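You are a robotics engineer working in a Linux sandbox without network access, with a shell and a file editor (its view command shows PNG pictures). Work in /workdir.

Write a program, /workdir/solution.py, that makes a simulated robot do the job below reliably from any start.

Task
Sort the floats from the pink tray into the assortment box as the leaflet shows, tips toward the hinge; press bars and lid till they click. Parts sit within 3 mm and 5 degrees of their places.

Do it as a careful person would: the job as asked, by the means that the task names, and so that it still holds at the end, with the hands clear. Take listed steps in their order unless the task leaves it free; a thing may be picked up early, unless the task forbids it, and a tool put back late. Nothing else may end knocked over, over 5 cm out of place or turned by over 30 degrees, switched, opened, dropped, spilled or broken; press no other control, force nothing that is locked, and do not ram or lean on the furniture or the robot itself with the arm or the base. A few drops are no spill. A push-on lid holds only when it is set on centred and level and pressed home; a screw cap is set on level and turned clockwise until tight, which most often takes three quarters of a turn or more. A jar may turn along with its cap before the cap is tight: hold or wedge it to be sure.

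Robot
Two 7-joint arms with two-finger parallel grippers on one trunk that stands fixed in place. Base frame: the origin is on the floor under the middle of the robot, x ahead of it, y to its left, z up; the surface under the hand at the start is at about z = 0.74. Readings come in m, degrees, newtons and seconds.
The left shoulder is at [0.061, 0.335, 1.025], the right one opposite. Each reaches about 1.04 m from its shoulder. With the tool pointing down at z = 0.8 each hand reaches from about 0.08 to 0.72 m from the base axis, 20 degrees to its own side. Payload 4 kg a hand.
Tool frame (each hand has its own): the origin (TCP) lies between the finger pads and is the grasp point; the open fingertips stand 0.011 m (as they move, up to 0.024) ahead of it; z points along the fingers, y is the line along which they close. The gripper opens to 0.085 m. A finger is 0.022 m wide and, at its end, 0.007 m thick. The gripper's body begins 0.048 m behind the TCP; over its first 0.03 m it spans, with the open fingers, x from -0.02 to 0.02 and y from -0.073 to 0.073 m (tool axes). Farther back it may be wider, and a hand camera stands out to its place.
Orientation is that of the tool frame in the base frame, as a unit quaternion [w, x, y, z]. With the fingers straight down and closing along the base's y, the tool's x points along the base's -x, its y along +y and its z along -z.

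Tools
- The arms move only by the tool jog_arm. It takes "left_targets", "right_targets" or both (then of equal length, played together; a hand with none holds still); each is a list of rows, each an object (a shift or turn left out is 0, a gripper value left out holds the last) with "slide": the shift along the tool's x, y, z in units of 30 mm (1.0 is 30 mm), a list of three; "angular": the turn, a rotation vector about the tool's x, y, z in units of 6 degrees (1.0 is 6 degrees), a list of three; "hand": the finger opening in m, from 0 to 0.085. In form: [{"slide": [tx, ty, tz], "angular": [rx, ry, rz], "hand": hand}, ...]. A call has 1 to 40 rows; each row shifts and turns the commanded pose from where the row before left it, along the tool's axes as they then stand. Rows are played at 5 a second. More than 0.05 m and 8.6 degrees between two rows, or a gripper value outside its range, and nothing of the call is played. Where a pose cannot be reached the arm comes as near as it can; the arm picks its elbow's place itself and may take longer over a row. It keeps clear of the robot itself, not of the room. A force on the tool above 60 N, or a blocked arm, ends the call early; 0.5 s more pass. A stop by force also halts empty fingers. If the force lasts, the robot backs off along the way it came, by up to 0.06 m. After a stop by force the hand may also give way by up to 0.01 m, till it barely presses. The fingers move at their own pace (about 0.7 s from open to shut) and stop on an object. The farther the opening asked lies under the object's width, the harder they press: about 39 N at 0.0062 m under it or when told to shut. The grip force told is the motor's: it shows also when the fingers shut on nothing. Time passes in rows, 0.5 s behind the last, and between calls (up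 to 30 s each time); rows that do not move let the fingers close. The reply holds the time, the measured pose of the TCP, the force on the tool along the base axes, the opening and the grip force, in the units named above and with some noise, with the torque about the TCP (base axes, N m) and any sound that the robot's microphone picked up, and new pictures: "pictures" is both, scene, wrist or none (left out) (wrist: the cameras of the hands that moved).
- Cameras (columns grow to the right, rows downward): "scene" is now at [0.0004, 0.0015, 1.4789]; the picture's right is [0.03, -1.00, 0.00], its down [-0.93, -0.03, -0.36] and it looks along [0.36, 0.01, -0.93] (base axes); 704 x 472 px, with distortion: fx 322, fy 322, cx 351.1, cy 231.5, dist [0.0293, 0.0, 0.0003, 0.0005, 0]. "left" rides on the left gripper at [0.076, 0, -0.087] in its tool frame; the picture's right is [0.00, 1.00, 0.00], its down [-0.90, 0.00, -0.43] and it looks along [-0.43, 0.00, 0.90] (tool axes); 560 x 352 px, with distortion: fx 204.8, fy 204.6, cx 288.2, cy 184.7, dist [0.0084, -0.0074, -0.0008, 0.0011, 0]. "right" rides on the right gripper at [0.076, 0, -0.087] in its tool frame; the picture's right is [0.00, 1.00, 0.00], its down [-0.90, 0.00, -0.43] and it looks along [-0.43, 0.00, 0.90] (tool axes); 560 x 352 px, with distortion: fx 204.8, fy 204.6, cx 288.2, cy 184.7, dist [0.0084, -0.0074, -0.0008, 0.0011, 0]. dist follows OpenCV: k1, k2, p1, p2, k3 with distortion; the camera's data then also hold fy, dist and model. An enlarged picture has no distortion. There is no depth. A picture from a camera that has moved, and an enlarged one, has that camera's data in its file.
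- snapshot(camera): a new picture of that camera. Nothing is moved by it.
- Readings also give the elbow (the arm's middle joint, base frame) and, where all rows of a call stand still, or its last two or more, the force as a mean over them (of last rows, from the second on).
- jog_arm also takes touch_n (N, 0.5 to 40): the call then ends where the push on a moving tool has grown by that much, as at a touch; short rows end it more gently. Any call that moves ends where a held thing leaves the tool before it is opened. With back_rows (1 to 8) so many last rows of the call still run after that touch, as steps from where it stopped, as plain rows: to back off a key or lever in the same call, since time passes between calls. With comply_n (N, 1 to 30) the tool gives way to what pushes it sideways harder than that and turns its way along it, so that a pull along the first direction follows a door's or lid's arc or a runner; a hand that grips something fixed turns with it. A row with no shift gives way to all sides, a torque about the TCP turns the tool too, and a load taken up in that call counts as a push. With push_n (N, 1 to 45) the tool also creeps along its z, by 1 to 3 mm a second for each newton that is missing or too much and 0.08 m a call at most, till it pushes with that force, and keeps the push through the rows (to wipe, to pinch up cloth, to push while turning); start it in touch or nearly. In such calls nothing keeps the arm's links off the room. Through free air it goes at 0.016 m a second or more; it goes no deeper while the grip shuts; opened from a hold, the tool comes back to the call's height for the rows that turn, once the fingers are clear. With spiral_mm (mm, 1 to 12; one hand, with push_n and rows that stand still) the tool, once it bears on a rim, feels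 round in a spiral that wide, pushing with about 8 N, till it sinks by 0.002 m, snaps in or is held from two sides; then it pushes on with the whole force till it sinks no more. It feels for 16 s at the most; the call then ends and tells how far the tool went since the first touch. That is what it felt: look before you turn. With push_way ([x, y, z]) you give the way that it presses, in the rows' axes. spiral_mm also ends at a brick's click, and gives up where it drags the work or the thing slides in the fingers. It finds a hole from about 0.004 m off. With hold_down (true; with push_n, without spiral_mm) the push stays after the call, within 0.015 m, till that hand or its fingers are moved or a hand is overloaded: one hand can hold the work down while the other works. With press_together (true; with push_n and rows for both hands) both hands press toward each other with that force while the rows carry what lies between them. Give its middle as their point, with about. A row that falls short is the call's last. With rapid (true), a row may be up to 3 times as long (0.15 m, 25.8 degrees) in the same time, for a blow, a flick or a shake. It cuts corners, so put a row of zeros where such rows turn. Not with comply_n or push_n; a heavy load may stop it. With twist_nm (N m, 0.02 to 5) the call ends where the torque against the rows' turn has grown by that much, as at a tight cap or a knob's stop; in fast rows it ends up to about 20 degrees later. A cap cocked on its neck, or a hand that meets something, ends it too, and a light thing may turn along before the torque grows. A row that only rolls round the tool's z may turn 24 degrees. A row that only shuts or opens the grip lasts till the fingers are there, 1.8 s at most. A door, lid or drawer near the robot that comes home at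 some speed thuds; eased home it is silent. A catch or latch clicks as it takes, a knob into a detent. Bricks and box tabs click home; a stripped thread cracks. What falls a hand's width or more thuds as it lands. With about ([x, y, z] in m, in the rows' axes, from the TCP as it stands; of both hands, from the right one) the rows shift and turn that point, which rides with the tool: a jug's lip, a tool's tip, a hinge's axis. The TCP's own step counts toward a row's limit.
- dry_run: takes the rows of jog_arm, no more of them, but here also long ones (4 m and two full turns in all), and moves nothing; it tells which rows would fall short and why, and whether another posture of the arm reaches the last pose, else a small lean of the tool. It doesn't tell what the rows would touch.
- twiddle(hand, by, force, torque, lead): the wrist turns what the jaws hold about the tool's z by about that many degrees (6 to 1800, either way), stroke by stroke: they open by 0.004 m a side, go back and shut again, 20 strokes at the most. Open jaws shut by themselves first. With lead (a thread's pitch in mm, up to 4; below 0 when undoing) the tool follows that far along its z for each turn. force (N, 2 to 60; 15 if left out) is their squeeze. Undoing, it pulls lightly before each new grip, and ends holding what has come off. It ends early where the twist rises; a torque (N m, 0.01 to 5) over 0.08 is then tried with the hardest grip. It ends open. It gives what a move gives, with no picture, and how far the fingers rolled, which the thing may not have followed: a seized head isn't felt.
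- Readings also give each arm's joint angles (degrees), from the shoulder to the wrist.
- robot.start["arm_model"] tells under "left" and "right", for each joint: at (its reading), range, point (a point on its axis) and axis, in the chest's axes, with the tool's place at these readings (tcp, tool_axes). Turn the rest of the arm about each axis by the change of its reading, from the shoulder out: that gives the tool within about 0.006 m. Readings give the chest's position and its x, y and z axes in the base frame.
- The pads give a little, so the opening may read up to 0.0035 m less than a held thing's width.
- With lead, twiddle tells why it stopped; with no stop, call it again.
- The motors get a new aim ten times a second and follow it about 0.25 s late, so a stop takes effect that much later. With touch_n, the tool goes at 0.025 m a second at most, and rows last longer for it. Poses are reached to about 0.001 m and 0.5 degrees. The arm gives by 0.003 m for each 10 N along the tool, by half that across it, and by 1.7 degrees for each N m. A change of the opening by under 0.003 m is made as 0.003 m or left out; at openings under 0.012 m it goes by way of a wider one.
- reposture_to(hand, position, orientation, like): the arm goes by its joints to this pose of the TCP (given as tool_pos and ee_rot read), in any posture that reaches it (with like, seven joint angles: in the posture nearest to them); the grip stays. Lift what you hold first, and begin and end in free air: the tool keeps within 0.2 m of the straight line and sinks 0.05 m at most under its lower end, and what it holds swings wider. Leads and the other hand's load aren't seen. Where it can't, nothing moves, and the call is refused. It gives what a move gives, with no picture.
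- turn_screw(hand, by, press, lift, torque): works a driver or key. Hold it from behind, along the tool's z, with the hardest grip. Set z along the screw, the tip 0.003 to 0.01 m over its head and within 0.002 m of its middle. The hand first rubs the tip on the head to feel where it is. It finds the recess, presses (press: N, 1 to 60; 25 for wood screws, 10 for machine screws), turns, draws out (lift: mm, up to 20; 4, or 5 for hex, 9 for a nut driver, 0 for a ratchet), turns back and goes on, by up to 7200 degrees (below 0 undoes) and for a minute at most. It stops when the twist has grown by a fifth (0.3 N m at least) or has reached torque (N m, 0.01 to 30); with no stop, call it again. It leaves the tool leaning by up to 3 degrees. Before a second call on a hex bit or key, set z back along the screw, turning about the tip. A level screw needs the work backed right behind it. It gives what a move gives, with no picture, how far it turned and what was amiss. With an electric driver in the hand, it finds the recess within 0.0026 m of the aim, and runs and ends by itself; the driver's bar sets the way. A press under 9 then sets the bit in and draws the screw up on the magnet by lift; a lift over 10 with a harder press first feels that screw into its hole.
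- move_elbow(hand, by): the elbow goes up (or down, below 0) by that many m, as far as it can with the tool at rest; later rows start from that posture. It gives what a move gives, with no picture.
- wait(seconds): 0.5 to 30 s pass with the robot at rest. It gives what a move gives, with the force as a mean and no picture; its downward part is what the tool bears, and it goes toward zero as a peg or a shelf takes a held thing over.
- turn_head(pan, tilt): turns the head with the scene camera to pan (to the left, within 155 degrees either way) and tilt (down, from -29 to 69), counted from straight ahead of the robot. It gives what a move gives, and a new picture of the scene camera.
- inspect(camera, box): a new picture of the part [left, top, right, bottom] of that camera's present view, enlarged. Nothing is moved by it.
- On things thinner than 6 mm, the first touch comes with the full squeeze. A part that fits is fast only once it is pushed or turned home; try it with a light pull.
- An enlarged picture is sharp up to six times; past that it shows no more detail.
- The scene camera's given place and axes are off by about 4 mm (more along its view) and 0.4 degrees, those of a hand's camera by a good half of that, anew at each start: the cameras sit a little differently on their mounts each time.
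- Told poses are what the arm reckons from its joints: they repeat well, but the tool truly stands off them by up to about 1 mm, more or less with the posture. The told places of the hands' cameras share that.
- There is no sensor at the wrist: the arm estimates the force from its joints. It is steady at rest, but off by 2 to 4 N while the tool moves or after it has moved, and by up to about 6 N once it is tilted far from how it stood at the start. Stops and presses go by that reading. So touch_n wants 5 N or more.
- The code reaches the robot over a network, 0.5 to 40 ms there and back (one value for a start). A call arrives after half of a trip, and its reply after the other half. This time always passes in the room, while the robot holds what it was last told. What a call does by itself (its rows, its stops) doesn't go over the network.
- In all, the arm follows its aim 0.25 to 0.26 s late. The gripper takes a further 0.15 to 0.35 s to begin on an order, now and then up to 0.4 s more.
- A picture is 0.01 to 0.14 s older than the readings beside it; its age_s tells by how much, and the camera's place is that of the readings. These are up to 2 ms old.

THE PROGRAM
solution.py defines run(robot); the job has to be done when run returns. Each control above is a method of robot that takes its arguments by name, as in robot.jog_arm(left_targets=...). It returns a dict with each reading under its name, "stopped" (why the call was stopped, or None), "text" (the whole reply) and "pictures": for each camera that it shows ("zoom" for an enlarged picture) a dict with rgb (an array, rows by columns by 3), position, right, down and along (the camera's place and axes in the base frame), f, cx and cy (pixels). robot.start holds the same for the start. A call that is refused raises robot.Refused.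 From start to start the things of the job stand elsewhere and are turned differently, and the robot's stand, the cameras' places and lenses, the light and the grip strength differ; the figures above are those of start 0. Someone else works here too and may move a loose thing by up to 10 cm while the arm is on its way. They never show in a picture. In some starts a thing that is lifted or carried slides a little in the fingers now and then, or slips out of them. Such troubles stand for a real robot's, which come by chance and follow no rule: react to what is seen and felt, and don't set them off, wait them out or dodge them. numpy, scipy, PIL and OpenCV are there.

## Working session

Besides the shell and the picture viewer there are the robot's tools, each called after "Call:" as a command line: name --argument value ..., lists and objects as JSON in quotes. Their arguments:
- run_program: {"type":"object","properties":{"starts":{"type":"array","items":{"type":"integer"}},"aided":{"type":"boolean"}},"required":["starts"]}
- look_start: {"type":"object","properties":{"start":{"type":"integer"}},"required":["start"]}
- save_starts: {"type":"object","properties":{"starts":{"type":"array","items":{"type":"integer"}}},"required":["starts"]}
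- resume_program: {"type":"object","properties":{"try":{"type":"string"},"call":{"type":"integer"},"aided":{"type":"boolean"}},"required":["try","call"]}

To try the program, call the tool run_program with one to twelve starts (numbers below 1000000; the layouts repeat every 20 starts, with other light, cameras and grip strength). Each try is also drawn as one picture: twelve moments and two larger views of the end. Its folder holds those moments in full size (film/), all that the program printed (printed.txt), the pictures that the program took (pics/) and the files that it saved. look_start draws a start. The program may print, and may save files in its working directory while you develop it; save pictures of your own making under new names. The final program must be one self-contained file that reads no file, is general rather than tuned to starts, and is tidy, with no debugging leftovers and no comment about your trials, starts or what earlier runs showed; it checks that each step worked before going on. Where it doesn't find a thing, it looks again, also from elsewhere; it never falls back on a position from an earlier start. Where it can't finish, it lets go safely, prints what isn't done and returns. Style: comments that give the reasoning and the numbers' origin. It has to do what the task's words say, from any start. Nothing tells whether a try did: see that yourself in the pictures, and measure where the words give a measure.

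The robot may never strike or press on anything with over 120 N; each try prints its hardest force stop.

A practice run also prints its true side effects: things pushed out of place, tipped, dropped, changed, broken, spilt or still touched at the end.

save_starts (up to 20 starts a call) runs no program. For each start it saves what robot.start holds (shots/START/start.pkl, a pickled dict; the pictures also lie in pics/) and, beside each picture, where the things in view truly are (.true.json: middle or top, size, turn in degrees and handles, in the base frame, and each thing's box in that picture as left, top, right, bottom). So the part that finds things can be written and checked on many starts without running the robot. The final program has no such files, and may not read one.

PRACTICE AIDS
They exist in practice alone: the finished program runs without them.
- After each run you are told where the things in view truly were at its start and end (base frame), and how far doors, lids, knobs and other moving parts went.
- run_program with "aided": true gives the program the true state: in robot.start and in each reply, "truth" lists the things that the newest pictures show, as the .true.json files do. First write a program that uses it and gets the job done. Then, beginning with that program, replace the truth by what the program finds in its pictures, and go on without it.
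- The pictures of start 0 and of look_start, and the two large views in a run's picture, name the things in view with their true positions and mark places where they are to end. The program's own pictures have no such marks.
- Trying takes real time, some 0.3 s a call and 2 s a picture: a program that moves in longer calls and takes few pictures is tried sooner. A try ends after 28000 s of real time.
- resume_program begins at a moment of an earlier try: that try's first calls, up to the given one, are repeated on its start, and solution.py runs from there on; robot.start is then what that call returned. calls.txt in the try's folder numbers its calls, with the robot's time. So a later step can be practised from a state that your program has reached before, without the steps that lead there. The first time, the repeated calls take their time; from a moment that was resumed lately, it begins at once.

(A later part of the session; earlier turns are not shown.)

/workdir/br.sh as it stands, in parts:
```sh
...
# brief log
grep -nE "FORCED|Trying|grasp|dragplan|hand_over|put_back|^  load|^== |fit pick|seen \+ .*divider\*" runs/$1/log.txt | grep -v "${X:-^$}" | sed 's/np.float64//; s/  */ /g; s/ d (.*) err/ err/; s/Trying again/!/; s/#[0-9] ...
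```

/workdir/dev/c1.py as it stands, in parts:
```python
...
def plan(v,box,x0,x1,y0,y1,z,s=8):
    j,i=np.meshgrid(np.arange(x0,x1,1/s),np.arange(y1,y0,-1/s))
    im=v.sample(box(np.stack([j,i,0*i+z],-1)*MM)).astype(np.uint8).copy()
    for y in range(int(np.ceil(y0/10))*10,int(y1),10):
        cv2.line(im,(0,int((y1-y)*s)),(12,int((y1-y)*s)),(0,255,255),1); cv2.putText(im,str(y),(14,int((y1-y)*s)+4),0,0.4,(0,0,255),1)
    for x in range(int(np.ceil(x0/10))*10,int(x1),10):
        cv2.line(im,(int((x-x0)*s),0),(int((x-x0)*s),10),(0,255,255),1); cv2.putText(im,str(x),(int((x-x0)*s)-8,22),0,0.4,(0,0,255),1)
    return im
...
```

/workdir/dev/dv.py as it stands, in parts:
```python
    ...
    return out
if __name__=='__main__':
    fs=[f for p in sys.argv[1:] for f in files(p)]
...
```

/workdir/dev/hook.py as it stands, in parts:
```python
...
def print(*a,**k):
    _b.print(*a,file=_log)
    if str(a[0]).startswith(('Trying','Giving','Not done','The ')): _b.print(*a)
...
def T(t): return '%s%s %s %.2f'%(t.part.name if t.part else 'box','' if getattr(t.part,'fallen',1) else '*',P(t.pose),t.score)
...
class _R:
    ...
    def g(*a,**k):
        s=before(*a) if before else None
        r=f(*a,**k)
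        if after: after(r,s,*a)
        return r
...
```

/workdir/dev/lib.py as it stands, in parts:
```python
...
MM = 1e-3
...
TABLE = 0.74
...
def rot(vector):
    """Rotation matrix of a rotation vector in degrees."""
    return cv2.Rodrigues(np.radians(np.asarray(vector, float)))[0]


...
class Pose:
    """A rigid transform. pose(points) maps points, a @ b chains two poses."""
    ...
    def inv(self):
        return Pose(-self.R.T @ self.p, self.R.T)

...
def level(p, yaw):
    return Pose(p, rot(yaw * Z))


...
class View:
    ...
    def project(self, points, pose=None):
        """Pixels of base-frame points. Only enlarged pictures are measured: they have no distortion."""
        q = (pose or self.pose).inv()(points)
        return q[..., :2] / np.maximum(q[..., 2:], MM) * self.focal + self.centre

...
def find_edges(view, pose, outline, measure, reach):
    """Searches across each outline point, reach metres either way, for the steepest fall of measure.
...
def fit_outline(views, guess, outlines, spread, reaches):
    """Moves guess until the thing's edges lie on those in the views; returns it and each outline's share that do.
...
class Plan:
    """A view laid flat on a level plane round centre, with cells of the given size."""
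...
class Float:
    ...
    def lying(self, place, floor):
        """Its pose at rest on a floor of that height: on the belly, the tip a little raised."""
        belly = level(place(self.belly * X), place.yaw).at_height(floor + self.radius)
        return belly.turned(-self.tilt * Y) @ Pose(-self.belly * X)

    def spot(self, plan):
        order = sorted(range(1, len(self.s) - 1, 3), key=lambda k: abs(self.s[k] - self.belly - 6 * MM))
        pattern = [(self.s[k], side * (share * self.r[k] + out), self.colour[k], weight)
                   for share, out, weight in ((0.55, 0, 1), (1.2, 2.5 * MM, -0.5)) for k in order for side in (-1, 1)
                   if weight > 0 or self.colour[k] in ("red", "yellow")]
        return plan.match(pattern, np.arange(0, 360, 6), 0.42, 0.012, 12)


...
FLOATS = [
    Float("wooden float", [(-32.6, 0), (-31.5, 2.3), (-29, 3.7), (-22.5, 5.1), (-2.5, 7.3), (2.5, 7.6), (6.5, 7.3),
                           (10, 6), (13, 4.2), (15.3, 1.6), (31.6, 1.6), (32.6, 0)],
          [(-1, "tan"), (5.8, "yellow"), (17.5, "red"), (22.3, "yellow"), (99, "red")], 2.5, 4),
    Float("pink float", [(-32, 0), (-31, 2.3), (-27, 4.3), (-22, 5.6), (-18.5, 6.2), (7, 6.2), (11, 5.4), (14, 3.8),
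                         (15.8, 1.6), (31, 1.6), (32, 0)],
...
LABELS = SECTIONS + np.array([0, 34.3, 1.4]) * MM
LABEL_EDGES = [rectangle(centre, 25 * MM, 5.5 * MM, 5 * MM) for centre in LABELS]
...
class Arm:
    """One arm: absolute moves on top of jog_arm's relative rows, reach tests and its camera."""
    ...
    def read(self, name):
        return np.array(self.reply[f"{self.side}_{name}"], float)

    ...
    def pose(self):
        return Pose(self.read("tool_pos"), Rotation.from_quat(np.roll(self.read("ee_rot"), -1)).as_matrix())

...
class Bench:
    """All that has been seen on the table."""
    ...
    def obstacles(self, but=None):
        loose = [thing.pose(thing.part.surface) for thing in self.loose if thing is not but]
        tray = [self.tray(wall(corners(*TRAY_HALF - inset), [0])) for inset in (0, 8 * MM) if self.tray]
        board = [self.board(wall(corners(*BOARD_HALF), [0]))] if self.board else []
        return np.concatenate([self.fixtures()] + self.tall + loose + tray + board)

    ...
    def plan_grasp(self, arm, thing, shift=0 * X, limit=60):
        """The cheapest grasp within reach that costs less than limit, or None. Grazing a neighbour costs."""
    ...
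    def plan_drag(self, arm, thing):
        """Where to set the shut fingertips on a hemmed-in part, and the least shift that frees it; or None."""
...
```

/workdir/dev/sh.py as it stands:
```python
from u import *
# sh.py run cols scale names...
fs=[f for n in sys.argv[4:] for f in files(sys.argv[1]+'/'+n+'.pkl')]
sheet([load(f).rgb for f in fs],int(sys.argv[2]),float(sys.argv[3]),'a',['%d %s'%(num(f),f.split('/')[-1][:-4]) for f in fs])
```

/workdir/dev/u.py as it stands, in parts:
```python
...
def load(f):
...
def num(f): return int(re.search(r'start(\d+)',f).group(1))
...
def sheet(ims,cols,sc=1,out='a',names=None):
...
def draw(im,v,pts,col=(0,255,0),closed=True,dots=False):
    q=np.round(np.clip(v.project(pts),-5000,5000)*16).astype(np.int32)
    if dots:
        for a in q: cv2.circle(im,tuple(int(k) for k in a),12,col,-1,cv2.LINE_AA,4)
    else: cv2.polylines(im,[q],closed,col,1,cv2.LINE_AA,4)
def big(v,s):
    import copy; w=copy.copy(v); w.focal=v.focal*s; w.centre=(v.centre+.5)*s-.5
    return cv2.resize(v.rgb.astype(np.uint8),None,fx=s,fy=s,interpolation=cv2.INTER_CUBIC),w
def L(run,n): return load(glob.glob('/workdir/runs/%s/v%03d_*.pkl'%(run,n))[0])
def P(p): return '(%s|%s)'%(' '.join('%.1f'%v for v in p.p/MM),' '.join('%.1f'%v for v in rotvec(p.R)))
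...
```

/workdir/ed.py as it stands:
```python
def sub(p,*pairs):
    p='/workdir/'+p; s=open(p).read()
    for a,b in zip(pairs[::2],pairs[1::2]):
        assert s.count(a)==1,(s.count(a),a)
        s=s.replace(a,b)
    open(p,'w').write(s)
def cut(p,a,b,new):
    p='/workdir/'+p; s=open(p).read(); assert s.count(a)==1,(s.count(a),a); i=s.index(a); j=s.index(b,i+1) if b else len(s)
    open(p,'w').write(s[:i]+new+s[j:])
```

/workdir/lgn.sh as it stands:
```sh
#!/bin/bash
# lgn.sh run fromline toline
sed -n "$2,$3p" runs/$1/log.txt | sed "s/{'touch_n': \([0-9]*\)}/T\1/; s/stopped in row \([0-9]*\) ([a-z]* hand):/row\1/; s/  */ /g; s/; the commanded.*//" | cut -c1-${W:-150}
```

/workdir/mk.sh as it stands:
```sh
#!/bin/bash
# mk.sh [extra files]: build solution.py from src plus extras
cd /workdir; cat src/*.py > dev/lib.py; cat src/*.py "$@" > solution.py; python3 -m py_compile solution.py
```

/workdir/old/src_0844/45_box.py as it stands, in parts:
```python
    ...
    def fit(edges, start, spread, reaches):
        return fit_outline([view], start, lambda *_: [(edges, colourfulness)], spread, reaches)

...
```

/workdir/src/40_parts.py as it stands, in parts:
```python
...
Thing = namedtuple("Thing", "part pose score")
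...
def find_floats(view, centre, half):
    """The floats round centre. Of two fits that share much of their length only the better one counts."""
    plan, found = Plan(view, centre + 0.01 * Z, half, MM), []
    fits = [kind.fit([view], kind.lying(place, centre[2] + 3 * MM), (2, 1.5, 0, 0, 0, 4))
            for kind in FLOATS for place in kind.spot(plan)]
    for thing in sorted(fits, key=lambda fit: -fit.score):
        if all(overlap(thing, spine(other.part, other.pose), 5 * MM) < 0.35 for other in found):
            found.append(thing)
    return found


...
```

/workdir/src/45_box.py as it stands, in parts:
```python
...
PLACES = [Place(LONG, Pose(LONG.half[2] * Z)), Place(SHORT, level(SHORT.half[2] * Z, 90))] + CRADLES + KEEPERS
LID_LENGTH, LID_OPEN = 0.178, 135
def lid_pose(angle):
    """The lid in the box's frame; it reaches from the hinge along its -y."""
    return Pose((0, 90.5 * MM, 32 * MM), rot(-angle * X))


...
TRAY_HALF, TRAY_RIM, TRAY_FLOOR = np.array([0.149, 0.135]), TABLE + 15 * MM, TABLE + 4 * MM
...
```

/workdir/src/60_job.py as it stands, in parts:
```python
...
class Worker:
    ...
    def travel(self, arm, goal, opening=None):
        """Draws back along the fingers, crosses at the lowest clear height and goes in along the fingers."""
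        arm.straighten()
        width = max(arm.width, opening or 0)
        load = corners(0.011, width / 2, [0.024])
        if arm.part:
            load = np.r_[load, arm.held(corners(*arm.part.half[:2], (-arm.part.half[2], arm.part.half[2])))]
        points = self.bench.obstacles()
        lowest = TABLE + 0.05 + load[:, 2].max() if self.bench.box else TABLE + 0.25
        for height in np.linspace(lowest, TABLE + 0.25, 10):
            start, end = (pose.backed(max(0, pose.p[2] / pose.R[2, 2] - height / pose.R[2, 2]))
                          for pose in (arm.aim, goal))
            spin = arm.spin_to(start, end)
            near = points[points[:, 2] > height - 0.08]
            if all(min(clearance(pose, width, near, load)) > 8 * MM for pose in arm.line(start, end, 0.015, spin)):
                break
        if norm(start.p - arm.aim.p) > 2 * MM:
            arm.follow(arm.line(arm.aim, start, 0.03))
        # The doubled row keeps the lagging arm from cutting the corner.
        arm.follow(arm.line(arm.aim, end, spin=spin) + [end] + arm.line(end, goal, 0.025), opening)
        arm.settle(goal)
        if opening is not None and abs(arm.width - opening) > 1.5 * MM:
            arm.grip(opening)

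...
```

```bash
cd /workdir && ./lgn.sh 030_start6 516 604 | grep -v "seen \|chk\|check_box" | sed 's/ d (.*) err/ err/; s/ j \[[^]]*\]//' | cut -c1-115 | tail -26; cd dev;  python3 sh.py 030_start19 3 0.75 'v068*' 'v070*' 'v074*' 'v076*' 'v085*' 'v091*'; python3 - <<'EOF'
from u import *
v=L('030_start19',68); print([(q['centre'],q['yaw']) for q in v.truth if 'lime' in q['name']])
EOF
```

```text
 fit_box box (440.5 15.4 742.8|0.0 0.0 -6.4) 3.04 err [ 0.5 1.4 -14.2] -0
 jog#269 l 5 t488 [388.1 71.7 873.6] y-96 w9.9 g0 F [ 0.1 -3.4 -0.9] 
 view v057_view_box
 fit_box box (439.8 15.3 742.8|0.0 0.0 -6.4) 3.11 err [ -0.2 1.3 -14.2] -0
== install 7 pink float #270 real 568
 jog#271 l 5 t493 [502.9 59. 872.7] y-96 w9.9 g0 F [ 0.8 -0.3 -0.2] 
 view v058_view_box
 fit_box box (440.6 15.1 742.8|0.0 0.0 -6.2) 3.00 err [ 0.6 1.1 -14.2] -0
 jog#273 l 5 t497 [387.9 71.3 872.9] y-96 w9.9 g0 F [ 0.3 0.9 -1.1] 
 view v059_view_box
 fit_box box (440.1 15.0 742.8|0.0 0.0 -6.2) 3.11 err [ 0.1 1. -14.2] -0
 - clear_tray #274 real 588
 jog#275 l 27 t506 [ 448.4 410.1 1010.9] y90 w9.9 g0 F [ 0.2 -2.2 -1.4] 
 view v060_peer
 tray (448.5 411.8 755.0|0.0 0.0 -5.4)
 elbow [12.5, 14.9, 31.4, 97.7, -8.4, 69.6, -68.9] [0.4483, 0.4101, 1.0109] 508.9
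 jog#278 l 11 t512 [499.4 82. 879.9] y95 w9.9 g0 F [-0.3 -0.8 -2. ] 
 view v061_peer
 jog#280 l 1 t512 [499.5 82.3 893.2] y95 w9.9 g0 F [ 1.1 -2.8 -1.9] 
 jog#281 l 31 t519 [ 401. 550.2 1061.4] y-120 w9.9 g0 F [ 2.4 -3.2 -0.5] 
 jog#282 l 2 t520 [ 401. 550.2 1061.5] y-120 w9.9 g0 F [ 2.5 -3.2 -0.7] 
 jog#283 l 2 t521 [ 399.5 549.9 1059.8] y-120 w9.9 g0 F [ 0.7 -3.1 -2.2] 
 view v062_scene
 view v063_scene
 view v064_scene
[([0.423, -0.03, 0.75], 103.0), ([0.402, 0.466, 0.751], 178.0), ([0.392, -0.039, 0.75], 108.0)]
```

View /workdir/pics/a.png

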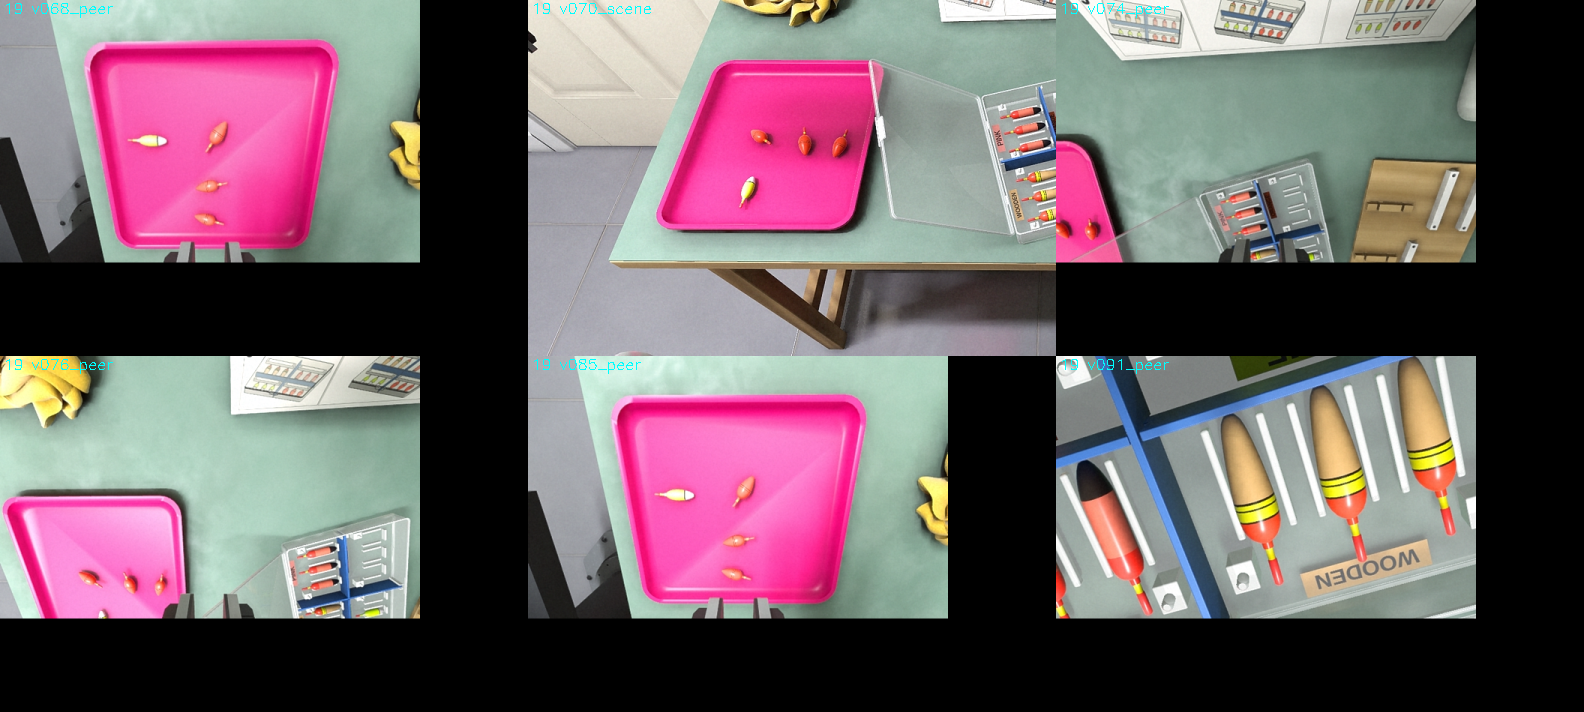

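```bash
cd /workdir/dev; cat > t.py <<'EOF'
from u import *
ims=[];names=[]
for n in (60,61,62):
    v=L('030_start6',n); print(n,[(q['centre'],q['yaw']) for q in v.truth if 'box' in q['name']]); ims.append(cv2.resize(v.rgb,(420,264))); names.append(n)
for n in (68,70,85):
    v=L('030_start19',n); c=np.array([.402,.466,TABLE]); pl=Plan(v,c+.01*Z,(.044,.0175),MM/3)
    m=pl.maps
    ims.append(np.hstack([pl.rgb,np.dstack([m['red'],m['yellow'],m['white']])*255,np.dstack([m['tan'],m['glare'],m['magenta']])*255]));names.append(n)
    k=FLOATS[2]; print([P(p) for p in k.spot(Plan(v,c+.01*Z,(.06,.06),MM))], k.fit([v],k.lying(level(c,178),TRAY_FLOOR),(3,3,0,0,0,4)).score)
    hsv=cv2.cvtColor(pl.rgb/255,cv2.COLOR_RGB2HSV); print(pl.rgb[140,28:80:5].astype(int).tolist())
sheet(ims,3,1,'a',names)
EOF
python3 t.py; grep -n "LID_POINTS" -A2 ../src/45_box.py | head
```

```text
60 [([0.44, 0.014, 0.757], -6.0)]
61 [([0.416, -0.071, 0.769], -15.0)]
62 [([0.424, -0.053, 0.767], -12.0)]
[] 0.7191587522124747
[[212, 93, 105], [251, 213, 120], [254, 253, 144], [251, 253, 188], [252, 253, 223], [254, 255, 245], [252, 254, 234], [250, 251, 204], [255, 245, 177], [249, 171, 153], [237, 84, 144]]
['(411.8 472.7 750.0|-0.0 -0.0 -174.0)'] 0.21650076595380047
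[[254, 54, 153], [250, 49, 147], [245, 52, 145], [208, 48, 118], [135, 28, 66], [102, 30, 48], [92, 27, 33], [131, 62, 42], [150, 95, 24], [172, 147, 9], [230, 228, 59]]
[] 0.7125614323585685
[[225, 92, 110], [253, 223, 129], [255, 255, 157], [254, 255, 204], [254, 255, 237], [255, 255, 252], [254, 254, 245], [255, 255, 219], [255, 252, 182], [247, 174, 151], [243, 92, 149]]
37:LID_POINTS = lid_pose(LID_OPEN)(list(product(np.linspace(-0.119, 0.119, 35), np.linspace(-LID_LENGTH, 0, 26),
38-                                             (0, 7 * MM))))
39-
```

View /workdir/pics/a.png

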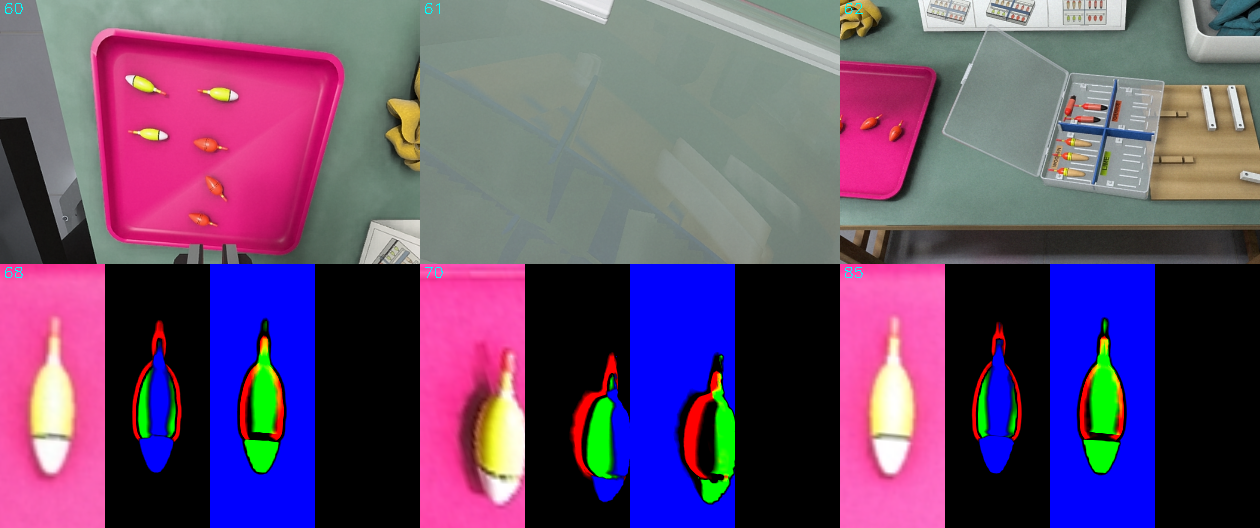

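```bash
cd /workdir; cat src/45_box.py | sed -n 1,62p; ./lgn.sh 030_start19 640 700 | grep -A14 v070_scene | grep -E "\((39|40|41)[0-9.]* 4[5-8]" | cut -c1-120
```

```text
# ---------------------------------------------------------------- box, tray and surroundings
# The box's frame lies in the middle of its floor, x along the hinge, y toward it.

FLOOR = TABLE + 2.8 * MM
BOX_HALF, RIM = np.array([117.5, 88]) * MM, 31.5 * MM
# The four sections in the order of FLOATS, as the leaflet and the printed labels have them.
SECTIONS = np.array([(-58.25, 43.25, 0), (58.25, 43.25, 0), (-58.25, -43.25, 0), (58.25, -43.25, 0)]) * MM
LABELS = SECTIONS + np.array([0, 34.3, 1.4]) * MM
LABEL_EDGES = [rectangle(centre, 25 * MM, 5.5 * MM, 5 * MM) for centre in LABELS]
LABEL_SPINES = [np.linspace(centre - 0.025 * X, centre + 0.025 * X, 21) for centre in LABELS]
# The milky floor serves as a grey card; the table's green shows through it a little.
FLOOR_GRID = np.array([[(x, y, 0) for x in np.linspace(-0.11, 0.11, 40)] for y in np.linspace(-0.08, 0.08, 30)])
FLOOR_TINT = np.array([0.975, 1.025, 1])

# Where the parts belong, in the leaflet's order and as measured on its view from above. Cradles lie
# 31 mm apart; half a millimetre of their play is spent on room for a finger between two floats.
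Place = namedtuple("Place", "part pose")
CRADLES = [Place(kind, kind.lying(level((section[0] + x * MM, y * MM, 0), 90), 0))
           for kind, section, y in zip(FLOATS, SECTIONS, (38.2, 37.8, -43.8, -43)) for x in (-31.5, 0, 31.5)]
KEEPERS = [Place(BAR, Pose(section + np.array([0, 17.8, 19]) * MM)) for section in SECTIONS]
PLACES = [Place(LONG, Pose(LONG.half[2] * Z)), Place(SHORT, level(SHORT.half[2] * Z, 90))] + CRADLES + KEEPERS

LID_LENGTH, LID_OPEN = 0.178, 135


def lid_pose(angle):
    """The lid in the box's frame; it reaches from the hinge along its -y."""
    return Pose((0, 90.5 * MM, 32 * MM), rot(-angle * X))


# The top of a post with its pin, from the middle of the bar's hole.
POST = np.r_[wall(corners(5 * MM, 6 * MM), [-6 * MM]), corners(2 * MM, 2 * MM, [MM])]
BOX_POINTS = np.concatenate([wall(corners(*BOX_HALF), np.linspace(0, RIM, 4))]
                            + [keeper.pose(pin * X + POST) for keeper in KEEPERS for pin in Bar.holes])
LID_POINTS = lid_pose(LID_OPEN)(list(product(np.linspace(-0.119, 0.119, 35), np.linspace(-LID_LENGTH, 0, 26),
                                             (0, 7 * MM))))

TRAY_HALF, TRAY_RIM, TRAY_FLOOR = np.array([0.149, 0.135]), TABLE + 15 * MM, TABLE + 4 * MM
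BOARD_HALF, BOARD_TOP = np.array([0.125, 0.1]), TABLE + 8 * MM


def spot_box(view, centre, half):
    """Rough poses of the box, from the pattern of its four coloured labels."""
    plan = Plan(view, centre + 4 * MM * Z, half, 2 * MM)
    plan.maps = {name: cv2.dilate(m, plan.disc(6 * MM)) for name, m in plan.maps.items()}
    pattern = [(*(label[:2] + np.array([x, y]) * MM), colour, weight)
               for label, colour in zip(LABELS[[2, 0, 1, 3]], ("yellow", "tan", "red", "red"))
               for x, y, weight in [(x, y, 1) for x in (0, -11, 11, -23, 23) for y in (-4, 4)]
               + [(x, y, -1) for x, y in ((-33, 0), (33, 0), (-15, -14), (15, -14), (-15, 14), (15, 14))]]
    return [pose.at_height(FLOOR) for pose in plan.match(pattern, np.arange(0, 360, 2), 0.35, 0.02, 3)]


def fit_box(view, guess):
    """The box by its labels' edges. The score counts the labels that fit; hand or glare may hide some."""
    pose, shares = fit_outline([view], guess, lambda *_: [(edges, colourfulness) for edges in LABEL_EDGES],
                               (5, 5, 0.7, 0.2, 0.2, 2), (5, 2.5, 1.2, 1.2))
    return Thing(None, level(pose.p, pose.yaw).at_height(FLOOR), ramp(shares, 0.45, 0.9).sum())


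def find_tray(view, centre, half):
 seen - wooden float (401.0 47.0 750.4|3.5 -3.0 105.4) 0.79 err [ 2. -1. 0.4] -1
```

```bash
cd /workdir; cat > e.py <<'EOF'
from ed import *
sub('src/45_box.py','''LID_POINTS = lid_pose(LID_OPEN)(list(product(np.linspace(-0.119, 0.119, 35), np.linspace(-LID_LENGTH, 0, 26),
                                             (0, 7 * MM))))
''','''# The open lid, and the latch that stands out from its free edge.
LID_POINTS = lid_pose(LID_OPEN)([*product(np.linspace(-0.119, 0.119, 35), np.linspace(-LID_LENGTH, 0, 26), (0, 7 * MM)),
                                 *product(np.linspace(-0.02, 0.02, 7), [-LID_LENGTH], (-7 * MM, -14 * MM))])
''')
sub('src/60_job.py','''        points = self.bench.obstacles()
        lowest =''','''        points = self.bench.obstacles()
        points = np.r_[points, points[points[:, 2] > TABLE + 0.09] + 0.02 * Z]  # lid and tub are crossed at speed
        lowest =''')
sub('src/40_parts.py','''    plan, found = Plan(view, centre + 0.01 * Z, half, MM), []
''','''    plan, found = Plan(view, centre + 0.01 * Z, half, MM), []
    for colour in ("red", "yellow", "tan"):
        plan.maps[colour] = np.maximum(plan.maps[colour], 0.6 * plan.maps["glare"])
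''')
EOF
python3 e.py; ./mk.sh; cd dev; ls *.py | tr '\n' ' '; cat > st.py <<'EOF'
from u import *
class R: pass
def state(run,name):
    """bench as at the last peer that led to a grasp plan"""
    log=open('/workdir/runs/%s/log.txt'%run).read()
    n=name or re.findall(r'view (v\d+)_peer\n(?:   seen.*\n)*  grasp None',log)[0]
    v=L(run,int(n[1:])); b=Bench(); b.box=v.box; head=log[:log.index(n)]
    t=[float(x) for x in re.split('[ |]',re.findall(r'tray \((.*)\)',head)[-1])]; b.tray=level(np.array(t[:3])*MM,t[5])
    k=int(re.findall(r'== install (\d+)',head)[-1]); b.done=PLACES[:k]
    m=re.search(r'seen \+ %s \(([^)]*)\)'%PLACES[k].part.name,log[log.index(n):]); t=[float(x) for x in re.split('[ |]',m.group(1))]
    th=Thing(PLACES[k].part,Pose(np.array(t[:3])*MM,rot(t[3:])),1); b.loose=[th]
    r=R(); r.start=pickle.load(open('/workdir/shots/%d/start.pkl'%(num(run)%20),'rb'))
    return b,Arm(r,'left'),th
if __name__=='__main__':
  for s in (7,3,14,18,13):
    b,a,th=state('030_start%d'%s,None); t0=time.time(); g=b.plan_grasp(a,th); d=b.plan_drag(a,th)
    print(s,P(b.box.inv()@th.pose),g and (P(g.tool),g.cost),d and (P(th.pose.inv()@d[0]),th.pose.R.T@d[1]/MM),round(time.time()-t0))
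EOF
python3 st.py; cat > t.py <<'EOF'
from u import *
for n,c,h in ((68,(.48,.45),(.17,.17)),(85,(.48,.45),(.17,.17)),(70,(.49,.38),(.3,.29))):
    v=L('030_start19',n); print([(t.part.name[:4],(t.pose.p[:2]/MM).round(),round(t.score,2)) for t in find_floats(v,np.array([*c,TABLE]),h) if t.score>.45 and t.pose.p[1]>.3])
EOF
python3 t.py
```

```text
b1.py b2.py b3.py b4.py b5.py b6.py b7.py b8.py b9.py ba.py base.py c1.py c2.py c3.py c4.py c5.py c6.py c7.py c8.py c9.py ca.py collect.py drop.py dropdiv.py dropfull.py dv.py dv2.py e1.py e2.py e3.py e4.py ecommon.py hook.py lib.py lib_old.py libold.py low.py mo.py nofloat.py orange.py sh.py sl.py stitch.py t.py t1.py t2.py t3.py t4.py t5.py t6.py t7.py t8.py t9.py tilt.py u.py vis.py 7 (-107.9 34.8 7.5|-3.6 -2.8 -99.1) None None 0
3 (-157.5 48.7 7.7|3.0 -3.2 85.2) None ('(1.7 0.0 31.5|-125.3 -125.3 4.4)', array([ 0.  , 80.  , -0.06])) 0
14 (-33.4 -7.8 6.4|0.0 0.0 2.6) None None 0
18 (-128.2 66.0 7.6|3.5 -2.9 101.1) None None 0
13 (-35.0 -25.1 7.3|4.1 -2.7 117.8) ('(6.3 5.6 21.5|-3.9 -147.1 18.4)', np.float64(42.886645650760414)) ('(1.7 -0.1 30.6|-125.1 -125.2 4.3)', array([-11.97,  -0.  ,   0.85])) 0
[('oran', array([487., 403.]), np.float64(0.77)), ('oran', array([484., 349.]), np.float64(0.77)), ('lime', array([402., 466.]), np.float64(0.74)), ('oran', array([493., 470.]), np.float64(0.7))]
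[('oran', array([487., 403.]), np.float64(0.81)), ('oran', array([484., 349.]), np.float64(0.78)), ('oran', array([493., 469.]), np.float64(0.72)), ('lime', array([402., 466.]), np.float64(0.72))]
[('oran', array([505., 480.]), np.float64(0.74)), ('lime', array([412., 477.]), np.float64(0.67)), ('oran', array([495., 358.]), np.float64(0.66)), ('oran', array([498., 411.]), np.float64(0.61)), ('pink', array([267., 389.]), np.float64(0.57)), ('pink', array([248., 375.]), np.float64(0.57)), ('pink', array([262., 339.]), np.float64(0.57)), ('pink', array([272., 414.]), np.float64(0.51))]
```

```bash
cd /workdir; ./lgn.sh 030_start19 2374 3680 | grep -E "^==|FORCED|Trying|^ grasp|press|fit_box.*\) [01]\.[0-9]* " | sed 's/#[0-9]* real.*//; s/np.float64//; s/742.8|-*0.0 -*0.0//' | cut -c1-90 | awk '/fit_box/{if(++k>14)next}{print}' | head -70; grep -n "view v" runs/030_start19/log.txt | awk -F: '$1>3585 && $1<3680' | tr '\n' ' '
```

```text
FORCED DROP keeper bar [ -98.3 -138.1 76.4]
Trying again: forced drop.
== install 14 keeper bar 
 grasp ('(0.0 0.0 23.3|180.0 0.0 0.0)', 24, True, 0.0)
 fit_box box (463.4 25.6  15.4) 1.06 err [ 0.4 0.6 -14.2] 0
 press True 1.0
 fit_box box (464.3 24.8  15.5) 1.46 err [ 0.3 0.8 -14.2] 0
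 fit_box box (464.2 24.7  15.5) 1.53 err [ 0.2 0.7 -14.2] 1
 fit_box box (499.9 -0.9  13.6) 0.00 err [ 35.9 -24.9 -14.2] -1
 fit_box box (446.5 -14.8  15.0) 0.00 err [-17.5 -38.8 -14.2] 0
== install 15 keeper bar 
 grasp ('(0.0 0.0 23.3|180.0 0.0 0.0)', 24, True, 0.0)
FORCED DROP keeper bar [-26.8 -79.9 76.9]
Trying again: forced drop.
== install 15 keeper bar 
 fit_box box (464.3 25.1  15.4) 1.71 err [ 0.3 1.1 -14.2] 0
 fit_box box (463.8 24.8  15.3) 1.74 err [ -0.2 0.8 -14.2] 0
== install 9 lime float 
 fit_box box (463.7 24.7  15.3) 1.94 err [ -0.3 0.7 -14.2] 0
 fit_box box (464.3 25.0  15.4) 1.29 err [ 0.3 1. -14.2] 0
 fit_box box (464.4 25.0  15.5) 1.29 err [ 0.4 1. -14.2] 0
 fit_box box (490.4 11.5  37.5) 0.00 err [ 26.4 -12.5 -14.2] 22
 fit_box box (445.3 -23.6  19.0) 0.00 err [-18.7 -47.6 -14.2] 4
 grasp ('(-6.1 -0.0 20.5|-0.0 -176.0 -0.0)', 25, True, 0.0)
 fit_box box (462.9 25.5  16.5) 0.00 err [ -3.1 7.5 -14.2] -0
 fit_box box (509.9 -14.0  19.1) 0.00 err [ 43.9 -32. -14.2] 2
== install 9 lime float 
 grasp ('(-6.1 -0.0 20.5|-0.0 -176.0 -0.0)', 16, True, 2.7)
== install 9 lime float 
 grasp ('(-1.1 -5.6 22.0|1.4 -162.9 -20.1)', 19, False, (32.9))
== install 11 orange float 
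 grasp ('(-1.5 -0.0 20.3|-0.0 -173.0 -0.0)', 20, True, 2.7)
== install 15 keeper bar 
== install 9 lime float 
 grasp ('(6.3 -5.6 21.5|3.9 -147.1 -18.4)', 16, False, 34.0)
Trying again: the fingers have not caught the lime float.
== install 9 lime float 
 grasp ('(-17.8 10.4 23.6|-5.0 168.4 -35.5)', 19, False, (47.6))
Trying again: the fingers have not caught the lime float.
== install 9 lime float 
 grasp ('(-6.1 -0.0 20.5|-0.0 -176.0 -0.0)', 25, True, (15.0))
== install 15 keeper bar 
 grasp ('(0.0 0.0 23.3|180.0 0.0 0.0)', 24, True, (0.0))
 press True 0.6
== install 16 keeper bar 
 grasp ('(38.0 0.0 22.0|180.0 0.0 0.0)', 24, True, (0.0))
 press False 0.2
== install 17 keeper bar 
 grasp ('(0.0 0.0 23.3|180.0 0.0 0.0)', 24, True, (0.0))
FORCED DROP keeper bar [ 31.9 -79.7 76.7]
Trying again: forced drop.
== install 17 keeper bar 
Trying again: the box is not where it seemed to be.
== install 17 keeper bar 
3592:  view v273_view_box 3598:  view v274_view_box 3631:  view v275_view_box 3637:  view v276_view_box 3646:  view v277_scene 3647:  view v278_scene 3648:  view v279_scene 3655:  view v280_peer 3665:  view v281_view_box 3671:  view v282_view_box 
```

```bash
cd /workdir; ./lgn.sh 030_start19 3592 3676 | grep -E "view v|fit_box" | sed 's/742.8|-*0.0 -*0.0//' | awk '/view/{printf "\n%s",$2;next}{printf " | %s %s %s %s",$3,$4,$5,$6}'; echo; ./lgn.sh 030_start19 2505 2800 | grep -E "chk lime|view v.*pick|jog.* (T|g[1-9][0-9])" | sed 's/ j \[[^]]*\]//' | cut -c1-110 | head -40; cd dev; python3 sh.py 030_start19 3 0.9 'v273*' 'v274*' 'v275*' 'v276*' 'v281*' 'v282*'
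```

```text
v273_view_box | (466.0 7.0 19.7) 0.50 | (465.9 7.0 19.7) 0.50 | (505.3 -25.6 20.0) 0.00 | (476.5 -35.7 21.6) 0.00
v274_view_box | (466.2 6.6 19.7) 1.14 | (466.1 6.6 19.7) 1.28 | (500.7 -25.7 21.6) 0.00 | (485.8 -25.3 18.3) 0.00
v275_view_box | (465.7 6.9 19.4) 0.32 | (465.7 7.0 19.4) 0.32 | (498.1 -18.0 17.8) 0.00 | (488.5 -21.4 18.1) 0.00
v276_view_box | (466.4 6.5 19.8) 0.36 | (496.4 -22.0 18.1) 0.00 | (466.3 6.5 19.8) 0.22 | (490.4 -21.2 18.2) 0.00
v277_scene
v278_scene
v279_scene | (465.7 7.0 19.6) 1.46 | (502.1 -22.0 19.5) 0.00 | (470.8 -31.4 22.0) 0.00
v280_peer | (464.8 7.0 19.6) 2.00 | (482.1 -28.2 18.8) 0.00 | (496.1 -23.6 16.8) 0.00
v281_view_box | (465.8 6.9 19.8) 0.50 | (465.7 6.9 19.7) 0.43 | (505.6 -29.8 18.0) 0.00 | (480.8 -31.0 24.5) 0.00
v282_view_box | (465.5 6.5 19.6) 0.43 | (465.5 6.5 19.6) 0.47 | (494.8 -17.4 19.5) 0.00 | (478.1 -27.2 16.7) 0.00
 chk lime float (-0.8 0.5 -0.0|-0.0 -0.0 -1.3) 0.93 true (-0.1 0.0 0.1|-0.0 4.0 -0.3)
 chk lime float (2.9 -0.1 -0.0|0.0 -0.0 -3.8) 0.42 true (13.6 1.8 -0.9|0.1 4.0 3.7)
 chk lime float (-1.1 0.9 0.0|-0.0 -0.0 2.6) 0.88 true (-0.2 1.9 0.1|0.1 4.0 2.7)
 chk lime float (-0.7 0.5 0.0|0.0 0.0 -1.4) 0.92 true (-0.0 0.0 0.1|-0.0 4.0 -0.3)
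 chk lime float (3.0 -0.1 0.0|0.0 -0.0 -4.7) 0.42 true (13.6 1.9 -0.9|0.1 4.0 3.7)
 chk lime float (-0.9 0.8 0.0|0.0 -0.0 2.6) 0.83 true (-0.2 1.9 0.1|0.1 4.0 2.7)
 view v214_pick
 jog#884 l 12 T6 t1570 [416.1 -27.2 770.9] y-71 w25.6 g0 F [-0.3 -0.1 1.9] 
 jog#885 l 1 t1571 [416.5 -27.7 772.7] y-71 w13.3 g21 F [-0.8 -0.5 4.6] 
 jog#886 l 1 t1572 [416.5 -27.6 772.7] y-71 w13.3 g21 F [-0.7 -0.4 4.8] 
 jog#888 l 15 T10 t1575 [422.2 -40.4 772.4] y-74 w13.3 g21 F [-1.8 0.4 5.6] 
 chk lime float (-0.9 0.5 0.0|-0.0 -0.0 -1.3) 0.86 true (-0.3 0.6 0.1|-0.0 4.0 -0.5)
 chk lime float (7.7 -0.3 0.0|0.0 0.0 0.7) 0.80 true (8.0 0.4 -0.5|0.0 4.0 0.5)
 chk lime float (-1.1 1.2 0.0|-0.0 -0.0 1.9) 0.91 true (-0.1 0.9 0.1|0.1 4.0 2.4)
 chk lime float (-0.8 0.6 0.0|-0.0 0.0 -1.0) 0.77 true (-0.3 0.5 0.1|-0.0 4.0 -0.5)
 chk lime float (7.8 -0.2 0.0|-0.0 -0.0 0.3) 0.78 true (8.0 0.4 -0.5|0.0 4.0 0.5)
 chk lime float (-1.2 1.3 0.0|0.0 0.0 2.2) 0.87 true (-0.1 0.9 0.1|0.1 4.0 2.5)
 view v221_pick
 jog#904 l 12 T6 t1608 [422.1 -38.8 771.9] y-72 w15.1 g0 F [-0.7 1.4 6.1] 
 jog#905 l 1 t1610 [422.4 -38.9 772. ] y-72 w13.3 g19 F [-1. 1.7 7.9] 
 jog#906 l 1 t1611 [422.4 -39. 772. ] y-72 w13.3 g18 F [-1. 1.6 7.9] 
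 jog#908 l 8 T10 t1613 [424.4 -45.7 772.2] y-72 w13.3 g18 F [-1. 2.7 6.2] 
 jog#909 l 2 t1614 [424. -48.3 772.2] y-72 w13.3 g19 F [-0.8 0.4 5.3] 
 jog#910 l 2 t1615 [424. -48.3 772.2] y-72 w13.3 g19 F [-0.8 -1.1 5.1] 
 chk lime float (-1.0 0.3 0.0|0.0 0.0 -0.4) 0.76 true (-0.7 1.1 0.1|-0.0 4.0 -0.9)
 chk lime float (3.0 -0.7 -0.0|0.0 -0.0 -0.3) 0.89 true (4.0 -0.2 -0.2|0.0 4.0 0.1)
 chk lime float (-1.1 1.0 -0.0|-0.0 0.0 1.9) 0.89 true (0.1 1.2 0.1|0.1 4.0 2.1)
```

View /workdir/pics/a.png

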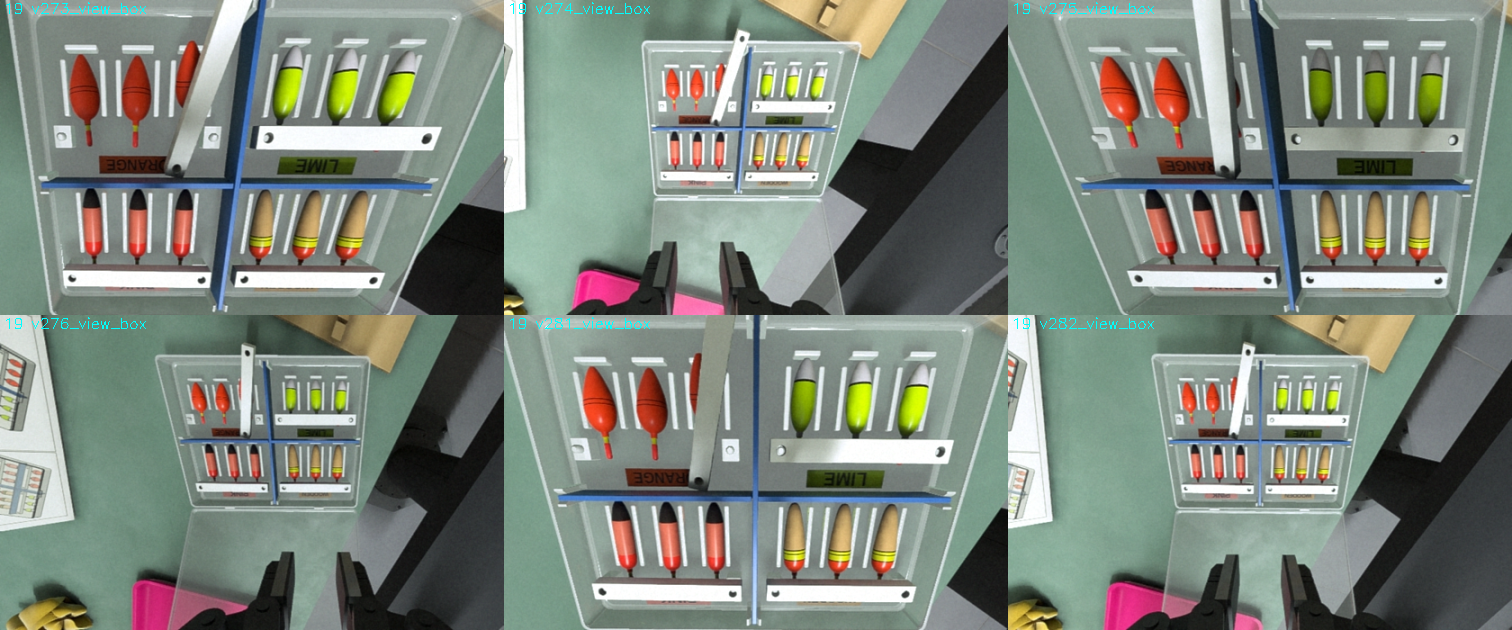

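```bash
cd /workdir/dev; cat > t.py <<'EOF'
from u import *
ims=[]
for n in (273,275,281):
    v=L('030_start19',n)
    pose, shares = fit_outline([v], v.box, lambda *_: [(edges, colourfulness) for edges in LABEL_EDGES],(5, 5, 0.7, 0.2, 0.2, 2), (5, 2.5, 1.2, 1.2))
    print(P(pose),shares)
    im,w=big(v,4)
    for e in LABEL_EDGES:
        draw(im,w,pose(e.points),(0,255,255),dots=True)
        g,f,a=find_edges(v,pose,e,colourfulness,1.2*MM)
        for q in f[g]: cv2.circle(im,tuple(((q+.5)*4-.5).round().astype(int).tolist()),1,(255,255,0),-1)
    q=w.project(pose(LABELS[2:])).astype(int)
    for c in q: ims.append(im[c[1]-80:c[1]+80,c[0]-220:c[0]+220])
sheet(ims,2,1)
EOF
python3 t.py; grep calib ../runs/030_start19/log.txt | grep -v view; for s in 0 2 4 16 23 1 6 13 15; do echo -n "$s: "; grep -A1 "view v.*view_box" ../runs/026_start$s/log.txt | grep fit_box | awk '{printf "%s ",$8}' | awk '{for(i=NF-7;i<=NF;i++)printf "%s ",$i; print ""}'; done
```

```text
(465.9 7.0 742.8|0.2 -0.0 19.7) [0.34 0.31 0.66 0.5 ]
(465.7 7.0 742.8|0.1 -0.1 19.5) [0.09 0.34 0.25 0.59]
(465.7 6.7 743.0|0.3 -0.1 19.8) [0.31 0.38 0.5  0.5 ]
  calib left 1.00 (0.8 1.3 1.4|-0.0 -0.2 -0.2)
  calib right 1.00 (-0.9 -1.5 3.3|0.0 0.0 -0.2)
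0: 2.00 2.00 2.00 2.00 2.00 2.00 2.00 2.00 
2: 1.74 1.39 2.00 1.32 2.00 1.25 1.25 1.32 
4: 4.00 4.00 4.00 3.00 2.00 1.88 1.61 1.68 
16: 3.00 3.00 2.00 2.00 2.00 2.00 2.00 2.00 
23: 4.00 3.00 3.00 3.00 2.00 2.00 2.00 2.00 
1: 2.00 2.00 2.00 2.00 2.00 2.00 2.00 2.04 
6: 1.18 1.81 1.25 1.53 1.06 1.32 1.53 1.04 
13: 3.74 3.47 3.89 2.86 2.99 3.75 3.61 3.82 
15: 1.99 2.89 2.54 2.35 3.00 2.61 3.00 2.74 
```

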